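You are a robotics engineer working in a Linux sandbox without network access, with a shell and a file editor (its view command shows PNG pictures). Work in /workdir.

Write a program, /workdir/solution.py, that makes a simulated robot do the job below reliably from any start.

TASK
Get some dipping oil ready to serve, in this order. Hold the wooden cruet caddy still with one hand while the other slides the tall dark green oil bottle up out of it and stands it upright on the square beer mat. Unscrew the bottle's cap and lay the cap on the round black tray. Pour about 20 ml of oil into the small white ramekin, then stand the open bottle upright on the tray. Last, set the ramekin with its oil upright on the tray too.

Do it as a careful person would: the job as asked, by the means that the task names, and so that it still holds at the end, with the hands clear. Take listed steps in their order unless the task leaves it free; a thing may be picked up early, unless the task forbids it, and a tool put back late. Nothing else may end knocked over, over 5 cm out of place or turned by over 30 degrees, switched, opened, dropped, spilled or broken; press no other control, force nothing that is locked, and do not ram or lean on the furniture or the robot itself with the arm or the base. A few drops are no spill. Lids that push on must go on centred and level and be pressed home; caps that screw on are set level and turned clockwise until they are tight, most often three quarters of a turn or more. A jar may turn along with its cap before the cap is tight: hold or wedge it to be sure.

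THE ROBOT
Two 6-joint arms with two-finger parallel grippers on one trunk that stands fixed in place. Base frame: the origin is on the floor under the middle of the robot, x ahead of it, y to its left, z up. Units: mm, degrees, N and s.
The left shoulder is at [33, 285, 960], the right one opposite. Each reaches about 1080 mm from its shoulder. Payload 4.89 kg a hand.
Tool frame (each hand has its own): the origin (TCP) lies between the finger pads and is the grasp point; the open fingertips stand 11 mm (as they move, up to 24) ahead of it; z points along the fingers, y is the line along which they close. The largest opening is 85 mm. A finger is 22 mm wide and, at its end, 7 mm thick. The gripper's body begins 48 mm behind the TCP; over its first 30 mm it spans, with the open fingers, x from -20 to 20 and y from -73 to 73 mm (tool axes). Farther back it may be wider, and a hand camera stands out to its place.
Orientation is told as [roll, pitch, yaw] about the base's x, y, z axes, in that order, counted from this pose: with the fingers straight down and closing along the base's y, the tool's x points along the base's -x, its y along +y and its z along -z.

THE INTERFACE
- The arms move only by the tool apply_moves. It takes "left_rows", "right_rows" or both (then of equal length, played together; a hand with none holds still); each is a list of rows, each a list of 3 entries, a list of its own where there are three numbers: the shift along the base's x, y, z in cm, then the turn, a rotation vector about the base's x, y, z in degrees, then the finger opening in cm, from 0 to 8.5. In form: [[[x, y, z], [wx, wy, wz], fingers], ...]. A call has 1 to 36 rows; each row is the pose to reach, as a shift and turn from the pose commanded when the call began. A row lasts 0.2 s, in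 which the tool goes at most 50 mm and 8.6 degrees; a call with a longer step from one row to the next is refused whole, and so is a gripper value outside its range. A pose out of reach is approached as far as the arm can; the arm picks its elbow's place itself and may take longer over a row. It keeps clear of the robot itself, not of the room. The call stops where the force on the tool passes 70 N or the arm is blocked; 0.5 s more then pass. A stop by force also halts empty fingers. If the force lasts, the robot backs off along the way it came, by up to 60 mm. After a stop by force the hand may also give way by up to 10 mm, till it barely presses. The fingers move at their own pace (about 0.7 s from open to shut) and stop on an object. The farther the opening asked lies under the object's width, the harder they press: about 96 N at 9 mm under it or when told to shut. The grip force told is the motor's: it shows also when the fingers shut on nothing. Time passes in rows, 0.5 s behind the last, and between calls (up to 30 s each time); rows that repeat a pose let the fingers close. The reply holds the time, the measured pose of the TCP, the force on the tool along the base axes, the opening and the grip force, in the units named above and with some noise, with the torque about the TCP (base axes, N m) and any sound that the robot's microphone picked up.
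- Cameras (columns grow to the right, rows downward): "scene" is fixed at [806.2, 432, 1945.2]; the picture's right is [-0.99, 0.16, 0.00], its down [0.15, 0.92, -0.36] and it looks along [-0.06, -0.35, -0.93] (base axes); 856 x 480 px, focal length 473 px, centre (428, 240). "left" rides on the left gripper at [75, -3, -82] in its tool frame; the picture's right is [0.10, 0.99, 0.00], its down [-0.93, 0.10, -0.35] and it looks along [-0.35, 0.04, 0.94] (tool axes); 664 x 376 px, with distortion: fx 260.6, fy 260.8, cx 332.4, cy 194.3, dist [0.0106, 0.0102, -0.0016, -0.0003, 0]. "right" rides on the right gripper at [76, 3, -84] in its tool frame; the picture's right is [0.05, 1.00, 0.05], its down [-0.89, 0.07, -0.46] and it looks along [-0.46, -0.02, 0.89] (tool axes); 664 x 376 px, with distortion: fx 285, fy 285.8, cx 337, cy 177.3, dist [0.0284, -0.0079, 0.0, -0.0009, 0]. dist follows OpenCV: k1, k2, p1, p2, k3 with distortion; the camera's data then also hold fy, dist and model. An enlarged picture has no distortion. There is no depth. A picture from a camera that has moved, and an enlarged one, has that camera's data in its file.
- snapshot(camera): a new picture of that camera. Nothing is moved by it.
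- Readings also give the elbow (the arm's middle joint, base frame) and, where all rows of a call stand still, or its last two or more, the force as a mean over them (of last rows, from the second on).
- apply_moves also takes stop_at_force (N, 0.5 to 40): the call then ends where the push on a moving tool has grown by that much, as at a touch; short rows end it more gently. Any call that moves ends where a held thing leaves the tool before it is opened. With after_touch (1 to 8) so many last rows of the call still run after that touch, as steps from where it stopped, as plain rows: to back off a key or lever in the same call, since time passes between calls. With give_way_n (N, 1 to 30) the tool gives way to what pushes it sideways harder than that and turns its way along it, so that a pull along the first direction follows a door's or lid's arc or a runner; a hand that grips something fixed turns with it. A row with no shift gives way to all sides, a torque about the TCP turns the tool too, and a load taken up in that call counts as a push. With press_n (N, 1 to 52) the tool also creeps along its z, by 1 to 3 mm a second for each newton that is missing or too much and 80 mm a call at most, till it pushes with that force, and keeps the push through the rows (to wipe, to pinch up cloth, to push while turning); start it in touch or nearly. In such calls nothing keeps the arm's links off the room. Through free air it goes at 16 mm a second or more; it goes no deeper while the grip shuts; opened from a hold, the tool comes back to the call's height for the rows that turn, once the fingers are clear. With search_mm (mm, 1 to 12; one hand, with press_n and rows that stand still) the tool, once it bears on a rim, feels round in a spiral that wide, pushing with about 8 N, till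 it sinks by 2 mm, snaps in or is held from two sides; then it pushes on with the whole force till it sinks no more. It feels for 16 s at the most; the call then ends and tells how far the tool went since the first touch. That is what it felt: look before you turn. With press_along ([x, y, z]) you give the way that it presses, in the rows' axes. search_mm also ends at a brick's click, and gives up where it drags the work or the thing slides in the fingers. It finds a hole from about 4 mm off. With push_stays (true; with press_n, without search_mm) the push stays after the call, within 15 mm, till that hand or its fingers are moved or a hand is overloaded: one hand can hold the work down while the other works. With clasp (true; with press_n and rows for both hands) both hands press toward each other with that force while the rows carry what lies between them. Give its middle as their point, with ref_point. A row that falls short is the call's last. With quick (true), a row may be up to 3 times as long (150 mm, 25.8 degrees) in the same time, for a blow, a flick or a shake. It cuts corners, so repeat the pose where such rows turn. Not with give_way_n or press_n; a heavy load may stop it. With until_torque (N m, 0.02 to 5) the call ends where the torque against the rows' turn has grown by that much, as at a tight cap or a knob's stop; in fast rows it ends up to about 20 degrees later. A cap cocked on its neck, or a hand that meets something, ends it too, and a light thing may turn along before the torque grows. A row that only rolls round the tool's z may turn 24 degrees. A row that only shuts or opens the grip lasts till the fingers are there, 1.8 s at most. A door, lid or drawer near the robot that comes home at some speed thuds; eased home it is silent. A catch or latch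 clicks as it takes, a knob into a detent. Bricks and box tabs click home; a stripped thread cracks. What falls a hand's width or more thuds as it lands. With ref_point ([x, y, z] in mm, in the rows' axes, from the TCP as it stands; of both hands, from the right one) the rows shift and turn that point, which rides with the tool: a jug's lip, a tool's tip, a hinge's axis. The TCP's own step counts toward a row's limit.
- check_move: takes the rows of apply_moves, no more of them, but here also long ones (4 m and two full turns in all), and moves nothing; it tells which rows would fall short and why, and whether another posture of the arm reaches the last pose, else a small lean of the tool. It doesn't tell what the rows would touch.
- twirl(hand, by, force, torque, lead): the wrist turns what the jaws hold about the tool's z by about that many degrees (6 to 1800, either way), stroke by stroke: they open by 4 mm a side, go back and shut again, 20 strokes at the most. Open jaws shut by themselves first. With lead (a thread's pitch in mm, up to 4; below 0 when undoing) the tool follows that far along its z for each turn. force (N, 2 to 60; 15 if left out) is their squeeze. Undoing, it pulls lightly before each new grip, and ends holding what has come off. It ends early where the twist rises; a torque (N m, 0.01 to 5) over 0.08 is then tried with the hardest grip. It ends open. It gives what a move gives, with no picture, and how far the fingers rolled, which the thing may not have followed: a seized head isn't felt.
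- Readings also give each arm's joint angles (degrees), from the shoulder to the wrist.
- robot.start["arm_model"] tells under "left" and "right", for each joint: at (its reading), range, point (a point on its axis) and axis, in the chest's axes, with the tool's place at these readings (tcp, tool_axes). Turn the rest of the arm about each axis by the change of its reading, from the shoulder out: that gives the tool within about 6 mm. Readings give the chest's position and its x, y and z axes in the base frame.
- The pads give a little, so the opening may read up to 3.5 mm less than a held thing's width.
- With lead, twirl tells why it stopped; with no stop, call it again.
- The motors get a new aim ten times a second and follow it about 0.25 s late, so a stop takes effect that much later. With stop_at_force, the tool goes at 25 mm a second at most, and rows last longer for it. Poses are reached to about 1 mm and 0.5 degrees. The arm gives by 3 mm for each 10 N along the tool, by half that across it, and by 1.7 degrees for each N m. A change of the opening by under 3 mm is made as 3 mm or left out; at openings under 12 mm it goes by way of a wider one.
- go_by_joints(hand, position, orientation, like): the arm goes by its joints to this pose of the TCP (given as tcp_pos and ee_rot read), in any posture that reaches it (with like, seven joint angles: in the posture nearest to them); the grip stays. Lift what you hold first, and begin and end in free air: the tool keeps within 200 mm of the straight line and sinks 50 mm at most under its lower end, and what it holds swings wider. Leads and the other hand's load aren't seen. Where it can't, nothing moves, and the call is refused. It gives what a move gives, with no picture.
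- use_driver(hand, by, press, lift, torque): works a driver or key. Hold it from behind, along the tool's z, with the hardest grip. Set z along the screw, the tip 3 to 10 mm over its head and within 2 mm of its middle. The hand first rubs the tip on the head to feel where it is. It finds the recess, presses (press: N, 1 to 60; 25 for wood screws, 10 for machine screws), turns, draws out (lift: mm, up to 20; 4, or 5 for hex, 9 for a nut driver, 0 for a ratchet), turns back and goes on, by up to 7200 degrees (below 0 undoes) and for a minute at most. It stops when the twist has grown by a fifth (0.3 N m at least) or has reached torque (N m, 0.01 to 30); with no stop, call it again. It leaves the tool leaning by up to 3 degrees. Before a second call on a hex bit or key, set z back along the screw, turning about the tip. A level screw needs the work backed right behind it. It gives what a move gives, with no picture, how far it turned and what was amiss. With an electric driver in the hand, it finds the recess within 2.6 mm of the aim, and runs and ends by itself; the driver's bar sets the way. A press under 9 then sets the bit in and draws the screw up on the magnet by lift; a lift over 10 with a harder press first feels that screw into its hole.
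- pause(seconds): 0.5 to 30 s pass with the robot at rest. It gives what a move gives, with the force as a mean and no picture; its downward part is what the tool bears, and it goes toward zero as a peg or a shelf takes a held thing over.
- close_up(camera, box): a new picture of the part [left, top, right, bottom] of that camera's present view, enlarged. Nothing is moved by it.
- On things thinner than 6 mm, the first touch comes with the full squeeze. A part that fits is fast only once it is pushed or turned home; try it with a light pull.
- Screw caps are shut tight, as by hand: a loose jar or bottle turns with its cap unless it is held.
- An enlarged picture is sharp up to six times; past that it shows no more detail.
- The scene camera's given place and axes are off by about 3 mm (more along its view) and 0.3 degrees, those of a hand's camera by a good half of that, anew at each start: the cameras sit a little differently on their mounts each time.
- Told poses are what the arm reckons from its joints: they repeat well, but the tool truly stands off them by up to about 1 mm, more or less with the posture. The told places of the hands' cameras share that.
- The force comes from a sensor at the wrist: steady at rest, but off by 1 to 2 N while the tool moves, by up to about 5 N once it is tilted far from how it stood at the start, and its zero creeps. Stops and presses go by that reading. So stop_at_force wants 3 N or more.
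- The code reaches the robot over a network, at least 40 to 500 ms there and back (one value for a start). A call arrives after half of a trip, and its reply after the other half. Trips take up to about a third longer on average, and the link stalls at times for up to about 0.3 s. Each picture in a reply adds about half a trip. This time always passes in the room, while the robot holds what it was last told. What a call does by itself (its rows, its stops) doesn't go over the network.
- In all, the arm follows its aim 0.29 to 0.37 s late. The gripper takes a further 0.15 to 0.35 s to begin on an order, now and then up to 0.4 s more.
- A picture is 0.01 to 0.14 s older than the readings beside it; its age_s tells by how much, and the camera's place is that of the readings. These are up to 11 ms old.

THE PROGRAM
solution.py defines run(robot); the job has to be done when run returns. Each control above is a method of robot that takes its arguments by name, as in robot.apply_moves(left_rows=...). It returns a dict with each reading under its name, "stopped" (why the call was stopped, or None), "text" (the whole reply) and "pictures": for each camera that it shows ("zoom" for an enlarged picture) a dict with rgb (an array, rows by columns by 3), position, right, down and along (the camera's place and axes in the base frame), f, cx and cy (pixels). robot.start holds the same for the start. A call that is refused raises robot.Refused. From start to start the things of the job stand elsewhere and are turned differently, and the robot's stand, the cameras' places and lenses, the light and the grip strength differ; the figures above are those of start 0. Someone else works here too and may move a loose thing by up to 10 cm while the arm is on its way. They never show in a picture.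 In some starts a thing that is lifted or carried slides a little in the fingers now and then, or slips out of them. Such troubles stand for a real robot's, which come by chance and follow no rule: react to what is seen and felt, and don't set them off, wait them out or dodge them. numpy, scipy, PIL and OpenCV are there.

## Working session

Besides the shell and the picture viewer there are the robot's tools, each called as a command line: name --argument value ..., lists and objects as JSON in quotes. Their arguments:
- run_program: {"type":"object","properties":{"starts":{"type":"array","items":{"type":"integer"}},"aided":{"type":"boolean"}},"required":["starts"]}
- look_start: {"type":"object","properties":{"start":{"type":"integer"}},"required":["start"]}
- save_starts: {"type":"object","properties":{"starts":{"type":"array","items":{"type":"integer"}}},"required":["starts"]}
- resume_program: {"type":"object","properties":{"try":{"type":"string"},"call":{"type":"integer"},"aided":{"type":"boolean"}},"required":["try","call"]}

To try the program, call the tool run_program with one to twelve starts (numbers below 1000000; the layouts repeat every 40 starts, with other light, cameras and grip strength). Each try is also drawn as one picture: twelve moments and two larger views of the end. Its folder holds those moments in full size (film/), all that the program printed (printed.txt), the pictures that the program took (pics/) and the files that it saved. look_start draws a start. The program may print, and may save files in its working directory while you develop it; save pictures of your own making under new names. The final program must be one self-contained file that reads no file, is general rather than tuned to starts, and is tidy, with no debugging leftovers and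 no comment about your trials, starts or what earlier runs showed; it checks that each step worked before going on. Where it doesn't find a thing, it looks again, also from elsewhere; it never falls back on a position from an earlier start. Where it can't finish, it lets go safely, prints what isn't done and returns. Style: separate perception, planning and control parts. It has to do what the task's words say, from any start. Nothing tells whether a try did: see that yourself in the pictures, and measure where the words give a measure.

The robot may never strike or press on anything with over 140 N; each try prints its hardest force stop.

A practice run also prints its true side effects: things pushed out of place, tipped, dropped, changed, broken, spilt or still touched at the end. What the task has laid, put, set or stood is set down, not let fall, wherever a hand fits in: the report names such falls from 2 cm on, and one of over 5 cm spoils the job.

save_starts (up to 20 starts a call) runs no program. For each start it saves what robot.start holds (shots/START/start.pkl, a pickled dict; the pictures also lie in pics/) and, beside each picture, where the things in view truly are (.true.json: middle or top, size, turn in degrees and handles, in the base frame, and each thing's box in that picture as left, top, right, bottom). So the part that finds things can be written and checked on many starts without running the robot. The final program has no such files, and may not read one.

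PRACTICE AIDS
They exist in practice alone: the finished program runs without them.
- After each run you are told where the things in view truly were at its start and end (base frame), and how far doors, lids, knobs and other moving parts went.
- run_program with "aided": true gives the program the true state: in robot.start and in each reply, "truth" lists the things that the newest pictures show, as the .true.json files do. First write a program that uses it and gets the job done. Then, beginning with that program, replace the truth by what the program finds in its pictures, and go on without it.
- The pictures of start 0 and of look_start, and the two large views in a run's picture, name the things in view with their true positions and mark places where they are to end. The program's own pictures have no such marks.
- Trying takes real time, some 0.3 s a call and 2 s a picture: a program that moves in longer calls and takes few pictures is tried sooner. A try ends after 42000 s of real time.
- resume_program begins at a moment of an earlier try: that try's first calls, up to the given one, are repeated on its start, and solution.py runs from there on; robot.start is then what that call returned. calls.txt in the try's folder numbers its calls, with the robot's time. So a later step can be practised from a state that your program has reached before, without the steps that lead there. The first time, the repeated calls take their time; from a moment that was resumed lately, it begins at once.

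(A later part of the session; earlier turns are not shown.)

```bash
cd /workdir && cat parts/40_job.py
```

```text
# =============================================================================
# The job
# =============================================================================

MOVED = 14.0        # a thing that is found farther than this from where it was needs a new plan
ATTEMPTS = 4


def displacement(before, after, point):
    return norm(transform(after @ inverse(before), point[None])[0] - point)


class Job:
    """The steps of the job; each takes up the work wherever an earlier attempt left it."""

    def __init__(self, robot):
        self.robot, self.world = robot, World(robot.start)
        self.eyes, self.hands = Eyes(robot, self.world), Hands(robot, self.world)
        self.caddy_home = None      # where the caddy was slid from
        self.dosing = Dosing()

    # ---- getting about and looking

    def free_hands(self):
        return [hand for hand in HANDS if hand not in self.world.held]

    def stand_back(self, hand, sweep=NO_BALLS):
        """Takes a free hand to a lookout that is clear of the other arm and of what that will sweep."""
        goal = plan_lookout(self.world, hand, np.vstack([sweep, self.world.arm_balls(OTHER[hand])]))
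        if norm(origin(goal) - origin(self.world.tools[hand])) > 10.0:
            self.hands.travel(hand, goal, OPEN)

    def go_to(self, stance, goal, opening=None):
        if OTHER[stance.hand] not in self.world.held:
            self.stand_back(OTHER[stance.hand], stance.sweep(Space(self.world, stance.hand)))
        self.hands.travel(stance.hand, goal, opening)

    def look_around(self, target, without=()):
        """Takes the free hands to one view of a target after another, pausing at each."""
        for elevation, distance in ((45.0, 400.0), (65.0, 480.0), (35.0, 600.0)):
            for hand in self.free_hands():
                space = Space(self.world, hand, others=self.world.arm_balls(OTHER[hand]))
                sight_space = Space(self.world, hand, without, self.world.arm_balls(OTHER[hand]))
                poses, merits = viewpoints(sight_space, target + 40.0 * EZ, [distance], [elevation], 10.0)
                merits = space.rate(poses[:, None], gripper_balls(OPEN), merits)
                if np.isfinite(merits.max()):
                    self.hands.travel(hand, poses[merits.argmax()], OPEN)
                    yield hand

    def find(self, name):
        """Brings a thing's pose up to date, from other viewpoints if need be."""
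        if self.eyes.locate(name):
            return
        middle = transform(self.world.poses[name], self.eyes.outline(name).middle[None])[0]
        if not any(self.eyes.locate(name, 160.0) for _ in self.look_around(middle, (name, "caddy", "bottle"))):
            raise Failure(f"the {name} is not to be seen")

    def has_slid(self, hand):
        """Tells whether a hand holds the bottle and that has slid in its fingers; the grip is then corrected."""
        pose = self.eyes.bottle_slide(hand) if self.world.holder("bottle") == hand else None
        if pose is not None:
            self.hands.note_slide(hand, pose)
        return pose is not None

    def survey(self):
        world, eyes = self.world, self.eyes
        names = ("mat", "ramekin", "tray", "caddy")
        world.poses, world.table_z, eyes.scene_error = {}, USUAL_TABLE_HEIGHT, np.zeros(3)
        overview = eyes.snapshot("scene")
        for name in names[:3]:
            world.poses.update((name, pose) for pose in eyes.scan(overview, name)[:1])
        world.middle = np.mean([origin(pose) for pose in world.poses.values()], 0)
        world.poses = {}
        for hand in HANDS:
            self.stand_back(hand)

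        views, groups = [eyes.snapshot(camera) for camera in ("scene", *HANDS)], {}
        for name in names:
            elsewhere = (eyes.snapshot(hand) for hand in self.look_around(world.middle + 250.0 * EZ, names))
            groups[name] = eyes.discover(name, chain(views, elsewhere))
            if not groups[name]:
                raise Failure(f"the {name} is not to be seen")
            world.table_z = np.average([origin(pose)[2] for pose in world.poses.values()],
                                       weights=[1 / eyes.doubts[found][2, 2] for found in world.poses])
        eyes.chart(groups, views)
        elsewhere = self.look_around(world.position("caddy") + 180.0 * EZ, names)
        if not any(eyes.discover_bottle() for _ in chain([None], elsewhere)):
            raise Failure("the bottle is not to be seen")

    # ---- taking and setting down

    def take(self, name, plan):
        """Grips a thing as planned, following it if it is moved, and lifts it; returns the hand."""
        world, hands = self.world, self.hands
        for _ in range(ATTEMPTS):
            stance, before = plan(), world.poses[name]
            self.go_to(stance, stance.way_in[0], stance.grip.opening)
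            self.find(name)
            stayed = norm(origin(world.tools[stance.hand]) - origin(stance.way_in[0])) < MOVED
            if stayed and displacement(before, world.poses[name], origin(stance.path[0])) < MOVED:
                break
        else:
            raise Failure(f"the {name} does not stay where it was seen")
        stance = stance.moved(world.poses[name] @ inverse(before))
        hands.reach_in(stance, 12.0)
        hands.close(stance.hand)
        if len(stance.path) > 1:
            hands.trace(stance.hand, stance.path[1:])
            self.has_slid(stance.hand)
        return stance.hand

    def put(self, hand, plan, support=None):
        """Sets a hand's load down as planned, following the support if it is moved."""
        world, hands = self.world, self.hands
        name = hands.grips[hand].thing
        for _ in range(ATTEMPTS):
            stance, before = plan(), world.poses.get(support)
            self.go_to(stance, stance.path[-1])
            if self.has_slid(hand):
                continue
            if support is None:
                break
            self.eyes.locate(support)
            shift = world.position(support) - origin(before)
            if norm(shift) < MOVED:
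                stance = stance.moved(frame(shift))
                hands.trace(hand, stance.path[-1:])
                break
        else:
            raise Failure(f"the {name} does not come to rest over its place")
        hands.lower(hand, LIFT)
        hands.release(hand)

    def recover(self):
        """Draws back a hand that was left empty or has no more need of the caddy, and finds what was dropped."""
        for hand, grip in list(self.hands.grips.items())[::-1]:
            if hand not in self.world.held or (grip.thing == "caddy" and not self.world.holder("bottle")):
                self.hands.release(hand)
        for name in sorted(self.world.dropped):
            self.find(name)
            self.world.dropped.remove(name)

    def let_go(self):
        """Sets down whatever is still held, at the nearest good place."""
        for hand, grip in list(self.hands.grips.items()):
            if grip.thing == "caddy":
                self.hands.release(hand)
            else:
                self.put(hand, lambda: plan_resting_place(self.world, hand, self.hands.grips[hand]))

    def relay(self, name, next_hand, grips):
        """Moves a thing, with whichever hand can, to where the next hand can take it with one of the grips."""
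        world = self.world
        hand = world.holder(name) or self.take(name, lambda: best(
            [way for free in self.free_hands() for way in carrying(world, free, GRIPS[name], table_spots(world, name))],
            f"take the {name}"))
        self.put(hand, lambda: plan_relay(world, hand, self.hands.grips[hand], next_hand, grips))

    def fetch(self, name, hand, grips, positions):
        """Gets a thing into a hand, with a grip that can set it down at one of the positions."""
        world = self.world
        if world.holder(name) != hand:
            if world.holder(name) or not carrying(world, hand, grips, positions()):
                self.relay(name, hand, grips)
            self.take(name, lambda: best(carrying(world, hand, grips, positions()), f"take the {name}"))

    def on_tray(self, name):
        return norm((self.world.position(name) - self.world.position("tray"))[:2]) < tray_room(self.world, name)

    def bring_to_tray(self, name, grips):
        world, hands = self.world, self.hands
        spots = lambda: tray_spots(world, name)
        if world.holder(name) or not self.on_tray(name):
            self.find("tray")
            hand = world.holder(name)
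            if hand is None:
                self.find(name)
                ways = [way for hand in HANDS for way in carrying(world, hand, grips, spots())]
                hand = ranked(ways)[0].hand if ways else tray_hand(world)
            elif not stances(Space(world, hand), hands.grips[hand], spots()):
                hand = OTHER[hand]
            self.fetch(name, hand, grips, spots)
            self.put(hand, lambda: plan_tray_place(world, hand, hands.grips[hand]), "tray")
        self.find(name)
        self.find("tray")
        if not self.on_tray(name):
            raise Failure(f"the {name} is not on the tray")

    # ---- the steps

    def slide_caddy(self, goal):
        hand = self.take("caddy", lambda: best(caddy_slides(self.world, goal, 2.0), "slide the caddy"))
        self.hands.release(hand)
        self.find("caddy")

    def steady_caddy(self):
        """Takes hold of the caddy, after sliding it round if both hands cannot get at it; returns the hand."""
        world = self.world
        if world.holder("caddy"):
            self.hands.release(world.holder("caddy"))
        if not steadying_holds(world):
            if self.caddy_home is None:
                self.caddy_home = world.poses["caddy"]
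            self.slide_caddy(plan_caddy_place(world))
        return self.take("caddy", lambda: best(steadying_holds(world), "hold the caddy"))

    def put_caddy_back(self):
        if self.caddy_home is not None:
            self.slide_caddy(plan_caddy_return(self.world, self.caddy_home))
            change = inverse(self.caddy_home) @ self.world.poses["caddy"]
            if norm(origin(change)) > 30.0 or abs(yaw_of(change)) > 18.0:
                raise Failure("the caddy is not back in its place")
            self.caddy_home = None

    def bottle_to_mat(self):
        world, hands = self.world, self.hands
        on_mat = lambda: norm((world.position("bottle") - world.position("mat"))[:2]) < MAT_HALF - 28.0
        hand = world.holder("bottle")
        if hand is None and world.bottle_in_caddy():
            taker = OTHER[self.steady_caddy()]
            hand = self.take("bottle", lambda: best(extractions(world, taker), "draw out the bottle"))
        elif hand is None and not on_mat():
            hand = self.take("bottle", lambda: best(
                [way for free in self.free_hands() for way in carrying(world, free, NECK_GRIPS, mat_spots(world))],
                "take the bottle"))
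        if hand:
            self.eyes.locate("mat")
            self.put(hand, lambda: best(mat_stances(Space(world, hand), hands.grips[hand]), "reach the mat"), "mat")
        if world.holder("caddy"):
            hands.release(world.holder("caddy"))
        self.find("bottle")
        self.find("mat")
        if not on_mat():
            raise Failure("the bottle is not on the mat")

    def grip_bottle(self):
        """Gets the bottle's body into the hand that is not on the tray's side, and returns that hand."""
        hand = OTHER[tray_hand(self.world)]
        self.fetch("bottle", hand, BODY_GRIPS, lambda: self.world.position("bottle"))
        return hand

    def unscrew_cap(self):
        world, hands = self.world, self.hands
        if not world.capped:
            return
        holder = self.grip_bottle()
        opener = OTHER[holder]
        for _ in range(ATTEMPTS):
            stance = plan_unscrewing(world, holder, hands.grips[holder])
            self.go_to(stance, stance.path[0])
            if not self.has_slid(holder):
                break
        stance = best(cap_stances(Space(world, opener, ["bottle"]), world.poses["bottle"]), "reach the cap")
        hands.travel(opener, stance.way_in[0], CAP_GRIP.opening)
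        world.poses["cap"] = stance.place
        if not self.eyes.locate("cap", 30.0, 1):
            raise Failure("the cap is not to be seen")
        stance = stance.moved(world.poses["cap"] @ inverse(stance.place))
        hands.reach_in(stance, 8.0)
        if not hands.unscrew(opener):
            raise Failure("the cap did not come off")
        world.capped = False
        hands.hold(opener)
        hands.trace(opener, [slide(EZ, 45.0) @ world.tools[opener]], 8.0)
        roll = world.arms[opener].posture(world.tools[opener])[0][5] * world.arms[opener].sign
        hands.follow(opener, world.tools[opener] @ turn(EZ, np.linspace(0.0, -roll, 12)))

    def cap_to_tray(self):
        self.bring_to_tray("cap", [CAP_GRIP])

    def pour_oil(self):
        world, hands = self.world, self.hands
        hand = self.grip_bottle()
        watcher = OTHER[hand]
        self.stand_back(watcher)
        self.find("ramekin")
        if not pourings(world, hand):
            self.relay("bottle", hand, BODY_GRIPS)
            self.relay("ramekin", hand, RIM_GRIPS)
            self.grip_bottle()
        before, pouring = world.position("ramekin"), best(pourings(world, hand), "pour into the ramekin")
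        hands.travel(hand, pouring.poses(world, POUR_TILTS[0]))
        hands.travel(watcher, plan_watch(world, pouring)[0], OPEN)
        try:
            self.lean(pouring, 60.0)
            self.find("ramekin")
            if norm(world.position("ramekin") - before) > MOVED:
                raise Failure("the ramekin is not where it was")
            self.dose(pouring, OilGauge(self.eyes, watcher))
        finally:
            if world.holder("bottle"):
                self.lean(pouring, POUR_TILTS[0])

    def lean(self, pouring, tilt):
        now = angle_between(self.world.poses["bottle"][:3, 2], EZ)
        tilts = np.linspace(now, tilt, 2 + int(abs(tilt - now) / 4.0))[1:]
        self.hands.trace(pouring.hand, pouring.poses(self.world, tilts), 20.0)

    def dose(self, pouring, gauge):
        """Pours dash after dash until the ramekin holds enough."""
        dosing = self.dosing
        dosing.oil = gauge.read()
        self.lean(pouring, dosing.tilt - dosing.SWING)
        while dosing.oil < dosing.ENOUGH:
            if self.has_slid(pouring.hand):
                dosing.tilt -= 1.0
                self.lean(pouring, dosing.tilt - dosing.SWING)
            self.hands.follow(pouring.hand, pouring.poses(self.world, dosing.dash()))
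            dosing.note(gauge.read())

    def bottle_to_tray(self):
        self.bring_to_tray("bottle", BODY_GRIPS)

    def ramekin_to_tray(self):
        self.bring_to_tray("ramekin", RIM_GRIPS)

    def clear_hands(self):
        for hand in sorted(self.free_hands(), key=lambda hand: -origin(self.world.tools[hand])[0]):
            self.stand_back(hand)

    def attempt(self, what, step, tries=ATTEMPTS):
        """Tries a step a few times; tells whether it was done."""
        for _ in range(tries):
            try:
                self.recover()
                step()
                return True
            except (Failure, self.robot.Refused) as trouble:
                print(f"Trying to {what}: {trouble}")
        return False


def run(robot):
    job = Job(robot)
    steps = [("find the things", job.survey),
             ("stand the bottle on the beer mat", job.bottle_to_mat),
             ("unscrew the cap", job.unscrew_cap),
             ("lay the cap on the tray", job.cap_to_tray),
             ("pour the oil", job.pour_oil),
             ("stand the bottle on the tray", job.bottle_to_tray),
             ("set the ramekin on the tray", job.ramekin_to_tray)]
    tidying = [("leave the caddy in its place", job.put_caddy_back), ("take the hands away", job.clear_hands)]
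    while steps and job.attempt(*steps[0]):
        if steps.pop(0)[1] == job.bottle_to_mat:
            job.attempt(*tidying[0], tries=1)
    if steps:
        job.attempt("let go", job.let_go)
    undone = [what for what, _ in steps] + [what for what, step in tidying if not job.attempt(what, step)]
    if undone:
        print("Not done:", "; ".join(undone))
    else:
        print(f"Done, with about {job.dosing.oil:.0f} ml of oil in the ramekin.")
```

```bash
cd /workdir && cat parts/00_base.py parts/05_model.py
```

```text
"""Get dipping oil ready to serve with a two-armed robot.

The file has five parts: geometry, perception (outlines of the things fitted to
the pictures), planning (kinematics, clearances, grasps and paths), control
(the calls to the robot) and the job itself.  Lengths are in mm, angles in
degrees, and poses are 4 x 4 matrices in the base frame.
"""
from copy import copy
from dataclasses import dataclass, replace
from functools import cached_property
from itertools import chain, product

import cv2
import numpy as np
from scipy.linalg import block_diag
from scipy.spatial import ConvexHull, cKDTree
from scipy.spatial.distance import cdist
from scipy.spatial.transform import Rotation

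HANDS = ("left", "right")
OTHER = {"left": "right", "right": "left"}
EX, EY, EZ = np.eye(3)

# Nominal shapes.  A thing's frame has its origin in the middle of its foot.
BOTTLE_PROFILE = np.array([(0, 27), (160, 27), (222, 11), (313, 11)], float)   # height, radius
BOTTLE_HEIGHT = 313.0
CAP_RADIUS, CAP_HEIGHT, CAP_TOP = 14.0, 22.0, 316.0
CADDY_HALF = np.array([80.0, 83.0])
CADDY_WALL, CADDY_FLOOR, CADDY_BOARD = 82.0, 8.0, 7.0
ROD_RADIUS = 4.5
HANDLE_HALF = np.array([(79, 82), (81, 270), (77, 285), (51, 341), (41, 358),
                        (28, 371), (14, 378), (0, 380.5)])                     # y, z
RAMEKIN_RADIUS, RAMEKIN_HEIGHT, RAMEKIN_BEAD = 45.3, 46.0, 2.5
MAT_HALF, MAT_THICKNESS = 50.0, 1.7
TRAY_RADIUS, TRAY_RIM, TRAY_FLOOR = 175.0, 24.0, 5.0
USUAL_TABLE_HEIGHT = 745.0      # where the search begins; the cameras tell the true one


class Failure(Exception):
    """A step could not be done."""


# =============================================================================
# Geometry
# =============================================================================

def norm(v):
    return np.linalg.norm(v, axis=-1)


def unit(v):
    v = np.asarray(v, float)
    return v / np.maximum(norm(v), 1e-9)[..., None]


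def wrap(angle):
    return (angle + 180.0) % 360.0 - 180.0


def heading(angle):
    """Level unit vector(s) at an azimuth."""
    a = np.radians(angle)
    return np.stack([np.cos(a), np.sin(a), np.zeros_like(a)], -1)


def azimuth(v):
    return np.degrees(np.arctan2(v[..., 1], v[..., 0]))


def angle_between(a, b):
    return np.degrees(np.arccos(np.clip(np.sum(unit(a) * unit(b), -1), -1, 1)))


def frame(position=(0, 0, 0), axes=np.eye(3)):
    position, axes = np.asarray(position, float), np.asarray(axes, float)
    pose = np.zeros(np.broadcast_shapes(position.shape[:-1], axes.shape[:-2]) + (4, 4))
    pose[..., :3, :3], pose[..., :3, 3], pose[..., 3, 3] = axes, position, 1.0
    return pose


def turn(axis, angle):
    """Pose(s) that turn about an axis through the origin."""
    vector = np.asarray(axis, float) * np.asarray(angle, float)[..., None]
    axes = Rotation.from_rotvec(vector.reshape(-1, 3), degrees=True).as_matrix()
    return frame(axes=axes.reshape(vector.shape + (3,)))


def slide(axis, distance):
    """Pose(s) that shift along an axis."""
    return frame(np.asarray(axis, float) * np.asarray(distance, float)[..., None])


def upright(position, yaw=0.0):
    return frame(position) @ turn(EZ, yaw)


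def origin(pose):
    return pose[..., :3, 3]


def yaw_of(pose):
    return azimuth(pose[..., :3, 0])


def inverse(pose):
    return np.linalg.inv(pose)


def rotate(pose, vectors):
    return vectors @ np.swapaxes(pose[..., :3, :3], -1, -2)


def transform(pose, points):
    """Points (M, 3) as pose(s) (..., 4, 4) place them: (..., M, 3)."""
    return rotate(pose, points) + origin(pose)[..., None, :]


def turn_between(a, b):
    """Rotation vector, in base axes, that takes pose a to pose(s) b."""
    return Rotation.from_matrix(b[..., :3, :3] @ a[:3, :3].T).as_rotvec(degrees=True)


def blend(a, b, shares):
    """Poses at these shares of the straight way from a to b."""
    return frame(origin(a) + shares[:, None] * (origin(b) - origin(a)), (turn(turn_between(a, b), shares) @ a)[:, :3, :3])


def line(poses, step=10.0, step_angle=3.0):
    """Poses along straight legs through the given ones, both ends included."""
    path = [poses[0][None]]
    for a, b in zip(poses[:-1], poses[1:]):
        count = np.ceil(max(norm(origin(b) - origin(a)) / step, norm(turn_between(a, b)) / step_angle, 1e-6))
        path.append(blend(a, b, np.arange(1, count + 1) / count))
    return np.concatenate(path)


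def resample(corners, step):
    """Evenly spaced points of a polyline, and its directions there."""
    corners = np.asarray(corners, float)
    legs = np.diff(corners, axis=0)
    run = np.r_[0, np.cumsum(norm(legs))]
    count = max(1, round(run[-1] / step))
    at = (np.arange(count) + 0.5) * run[-1] / count
    points = np.stack([np.interp(at, run, column) for column in corners.T], -1)
    return points, unit(legs)[np.searchsorted(run, at) - 1]


def ring(radius, height, count):
    """Points of a level circle, anticlockwise, and its directions there."""
    angles = (np.arange(count) + 0.5) * 360.0 / count
    return radius * heading(angles) + height * EZ, heading(angles + 90.0)


def rectangle(half_x, half_y, height):
    return [(sx * half_x, sy * half_y, height)
            for sx, sy in ((1, -1), (1, 1), (-1, 1), (-1, -1), (1, -1))]


def grid(*ranges):
    return np.stack(np.meshgrid(*ranges, indexing="ij"), -1).reshape(-1, len(ranges)).astype(float)


def spread(half, step):
    """Multiples of step that cover -half .. half."""
    count = int(np.ceil(half / step - 0.5))
    return step * np.arange(-count, count + 1)


def handle_curve():
    side = np.vstack([HANDLE_HALF, HANDLE_HALF[-2::-1] * (-1, 1)])
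    return np.c_[np.zeros(len(side)), side]


# =============================================================================
# Models of the robot and the things, as balls (x, y, z, radius)
# =============================================================================

GRAIN = 4.5
NO_BALLS = np.zeros((0, 4))
FINGERS_DOWN = np.diag([-1.0, 1.0, -1.0, 1.0])


def balls_at(points, radius):
    points = np.asarray(points, float)
    return np.concatenate([points, np.broadcast_to(radius, points.shape[:-1])[..., None]], -1)


def placed(pose, balls):
    return balls_at(transform(pose, balls[:, :3]), balls[:, 3])


def bottle_solid():
    heights = np.r_[27.0:220.0:14.0, 226.0:290.0:9.0]
    return np.vstack([balls_at(heights[:, None] * EZ, np.interp(heights, *BOTTLE_PROFILE.T)),
                      balls_at([294.0 * EZ, 304.0 * EZ], 15.5), balls_at(ring(22.5, GRAIN, 10)[0], GRAIN)])


def caddy_solid():
    walls = [resample(rectangle(*(CADDY_HALF - 4.0), height), 7.0)[0]
             for height in np.arange(CADDY_WALL - 4.0, 0.0, -9.0)]
    return np.vstack([balls_at(np.vstack(walls + [resample(handle_curve(), 4.0)[0]]), GRAIN),
                      balls_at(grid([40], [-42, 42], [50, 76]), 22.0)])


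SOLIDS = {"bottle": bottle_solid(), "caddy": caddy_solid(), "mat": NO_BALLS,
          "cap": balls_at([CAP_HEIGHT / 2 * EZ], 16.0),
          "tray": balls_at(ring(TRAY_RADIUS - GRAIN, TRAY_RIM - GRAIN, 150)[0], GRAIN),
          "ramekin": balls_at(np.vstack([ring(40.5, height, 26)[0] for height in (5, 24, 41.5)]), GRAIN)}
FOOTPRINTS = {"bottle": ring(27.0, 0, 12)[0], "cap": ring(CAP_RADIUS, 0, 8)[0],
              "ramekin": ring(RAMEKIN_RADIUS, 0, 16)[0], "tray": ring(TRAY_RADIUS, 0, 36)[0],
              "mat": np.array(rectangle(MAT_HALF, MAT_HALF, 0)), "caddy": np.array(rectangle(*CADDY_HALF, 0))}


def gripper_balls(opening):
    """The gripper with its camera, in the tool frame."""
    half, tip = opening / 2, 26.0 - 13.0 * (opening / 85.0) ** 2.7
    side = np.vstack([balls_at(grid([-6.5, 6.5], [half + 3.5], tip - np.array([4, 13, 23, 33])), GRAIN),
                      balls_at([(0, half + 10, tip - 44), (0, half + 16, tip - 60)], [12.0, 14.0]),
                      balls_at([(0, 16 + 0.5 * half, -50), (0, 44 + 0.22 * half, -72), (0, 18, -74)], 20.0),
                      balls_at([(82, 12, -98), (-42, 6, -100)], 23.0)])
    return np.vstack([side, side * (1, -1, 1, 1), balls_at([(55, 0, -125)], 24.0),
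                      balls_at(grid([0], [0], [-112, -145, -180, -215, -255]), [38, 40, 40, 42, 52])])


def tool_axes(yaw, pitch, roll=0.0):
    """The tool pointing along an azimuth and down by pitch; unrolled, its camera is underneath."""
    return turn(EZ, yaw) @ turn(EY, np.asarray(pitch) - 90.0) @ FINGERS_DOWN @ turn(EZ, roll)


def tool_pose(reply, hand):
    axes = Rotation.from_euler("xyz", reply[hand + "_ee_rot"], degrees=True).as_matrix()
    return frame(reply[hand + "_tcp_pos"], axes) @ FINGERS_DOWN


class Arm:
    """Inverse kinematics of an arm in the posture it starts in: elbow up, wrist unflipped."""

    def __init__(self, hand, start):
        model = start["arm_model"][hand]
        base, _, _, elbow, wrist, bend, centre = np.array(model["point"], float)
        across = np.array(model["axis"][1])
        self.sign = np.sign(model["axis"][0][2])
        self.base = base + start["chest position"]
        self.offset = abs((bend - base) @ across)
        self.upper, self.fore = (norm(np.cross(link, across)) for link in (elbow - base, wrist - elbow))
        self.link = abs((centre - bend) @ model["axis"][5])
        self.tool = (model["tcp"] - bend) @ np.array(model["tool_axes"][2])
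        self.limits = np.delete(np.array(model["range"], float), 2, 0) + (4.0, -4.0)
        self.limits[2, 0], self.limits[4, 0] = 10.0, 12.0
        self.mount = inverse(tool_pose(start, hand)) @ View(hand, start["pictures"][hand]).pose

    def posture(self, poses):
        """Joint angles (..., 6) for tool poses, and the balls of the links (..., M, 4)."""
        x, z = poses[..., :3, 0], poses[..., :3, 2]
        centre = origin(poses) - self.tool * z - self.base
        out = np.sqrt(np.maximum(norm(centre[..., :2]) ** 2 - self.offset ** 2, 1.0))
        swing = azimuth(centre) - self.sign * np.degrees(np.arctan2(self.offset, out))
        ahead, inward = heading(swing), self.sign * heading(swing + 90.0)
        dip = np.arctan2(-np.sum(z * ahead, -1), -z[..., 2])
        link = np.cos(dip)[..., None] * ahead - np.sin(dip)[..., None] * EZ
        out, up = out - self.link * np.cos(dip), centre[..., 2] + self.link * np.sin(dip)
        bend = np.arccos(np.clip((out ** 2 + up ** 2 - self.upper ** 2 - self.fore ** 2)
                                 / (2 * self.upper * self.fore), -1, 1))
        lean = np.arctan2(out, up) - np.arctan2(self.fore * np.sin(bend), self.upper + self.fore * np.cos(bend))
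        roll = np.arctan2(self.sign * np.sum(np.cross(x, link) * z, -1), -np.sum(x * link, -1))
        angles = np.stack([self.sign * swing, np.degrees(lean), np.degrees(bend),
                           wrap(np.degrees(lean + bend - dip) - 100.0) + 100.0,
                           angle_between(z, inward), np.degrees(roll)], -1)

        elbow = self.upper * (np.sin(lean)[..., None] * ahead + np.cos(lean)[..., None] * EZ)
        wrist = out[..., None] * ahead + up[..., None] * EZ
        parts = [(elbow, 62.0), (wrist - 8.0 * inward, 52.0), (wrist + 65.0 * inward, 44.0),
                 (wrist + self.offset * inward - 12.0 * link, 52.0), (wrist + self.offset * inward + 45.0 * link, 44.0)]
        parts += [(elbow + share * (wrist - elbow), 46.0) for share in np.arange(1, 8) / 8]
        parts += [(share * elbow + 150.0 * inward, 70.0) for share in (0.25, 0.5, 0.75, 1.0)]
        points, radii = zip(*parts)
        return angles, balls_at(self.base + np.stack(points, -2), radii)

    def leeway(self, angles):
        """Degrees to the nearest joint limit; below zero the pose is out of reach."""
        return np.minimum(angles - self.limits[:, 0], self.limits[:, 1] - angles).min(-1)


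class World:
    """What is known of the room and the robot."""

    def __init__(self, start):
        self.arms = {hand: Arm(hand, start) for hand in HANDS}
        self.tools, self.openings = {}, {}
        self.poses = {}             # thing -> pose
        self.held = {}              # hand -> (thing, tool pose in the thing's frame)
        self.dropped = set()        # things that have to be found again
        self.capped = True
        self.table_z = None
        self.table = None           # points known to lie on the table
        self.middle = None          # of the things, as they stood at first
        self.clutter = NO_BALLS
        self.update(start)

    def update(self, reply):
        for hand in HANDS:
            self.tools[hand], self.openings[hand] = tool_pose(reply, hand), max(reply[hand + "_grip_width"], 0.0)
        for hand, (name, grip) in self.held.items():
            if name != "caddy":
                self.poses[name] = self.tools[hand] @ inverse(grip)

    def parts(self, name):
        return ("bottle", "cap") if self.capped and name in ("bottle", "cap") else (name,)

    def riders(self, name):
        """The things that stand on or in a thing."""
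        return [other for other in ("bottle", "cap", "ramekin")
                if name in ("caddy", "tray") and other in self.poses and not self.holder(other)
                and outside_hull(self.footprint(name), self.position(other)) < 0]

    def set_pose(self, name, pose):
        if norm(transform(pose, FOOTPRINTS[name]) - self.footprint(name)).max() > 10.0:
            for rider in self.riders(name):
                self.poses[rider] = frame(origin(pose @ inverse(self.poses[name]) @ self.poses[rider]))
        self.poses[name] = pose
        if self.holder(name):
            self.attach(self.holder(name), name)

    def attach(self, hand, name):
        self.held[hand] = name, inverse(self.poses[name]) @ self.tools[hand]

    def let_go(self, hand):
        """Takes what a hand held to stand upright straight under where it was."""
        if hand in self.held:
            name, grip = self.held.pop(hand)
            pose = self.tools[hand] @ inverse(grip)
            height = self.table_z if name == "caddy" else self.ground(origin(pose))
            self.set_pose(name, upright((*origin(pose)[:2], height), yaw_of(pose)))

    def ground(self, position):
        floors = {"caddy": CADDY_FLOOR, "tray": TRAY_FLOOR, "mat": MAT_THICKNESS}
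        return self.table_z + sum(floor for name, floor in floors.items() if outside_hull(self.footprint(name), position) < 0)

    def imagine(self, name, pose):
        """The world as it would be with a thing set down and both hands free."""
        later = copy(self)
        later.poses, later.held = dict(self.poses), {}
        later.set_pose(name, pose)
        return later

    def holder(self, name):
        return next((hand for hand, (held, _) in self.held.items() if held == name), None)

    def position(self, name):
        return origin(self.poses[name])

    def footprint(self, name):
        return transform(self.poses[name], FOOTPRINTS[name])

    def bottle_in_caddy(self):
        x, y, z = origin(inverse(self.poses["caddy"]) @ self.poses["bottle"])
        return max(abs(x), abs(y)) < CADDY_HALF[0] and z < CADDY_WALL

    def gear(self, hand):
        """The gripper and its load, in the tool frame."""
        balls = gripper_balls(self.openings[hand])
        if hand in self.held:
            name, grip = self.held[hand]
            balls = np.vstack([balls, placed(inverse(grip), SOLIDS[name])])
        return balls

    def arm_balls(self, hand):
        tool = self.tools[hand]
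        return np.vstack([self.arms[hand].posture(tool)[1], placed(tool, gripper_balls(self.openings[hand]))])

    def thing_balls(self, without=()):
        return np.vstack([NO_BALLS] + [placed(pose, SOLIDS[name])
                                       for name, pose in self.poses.items() if name not in without])
```

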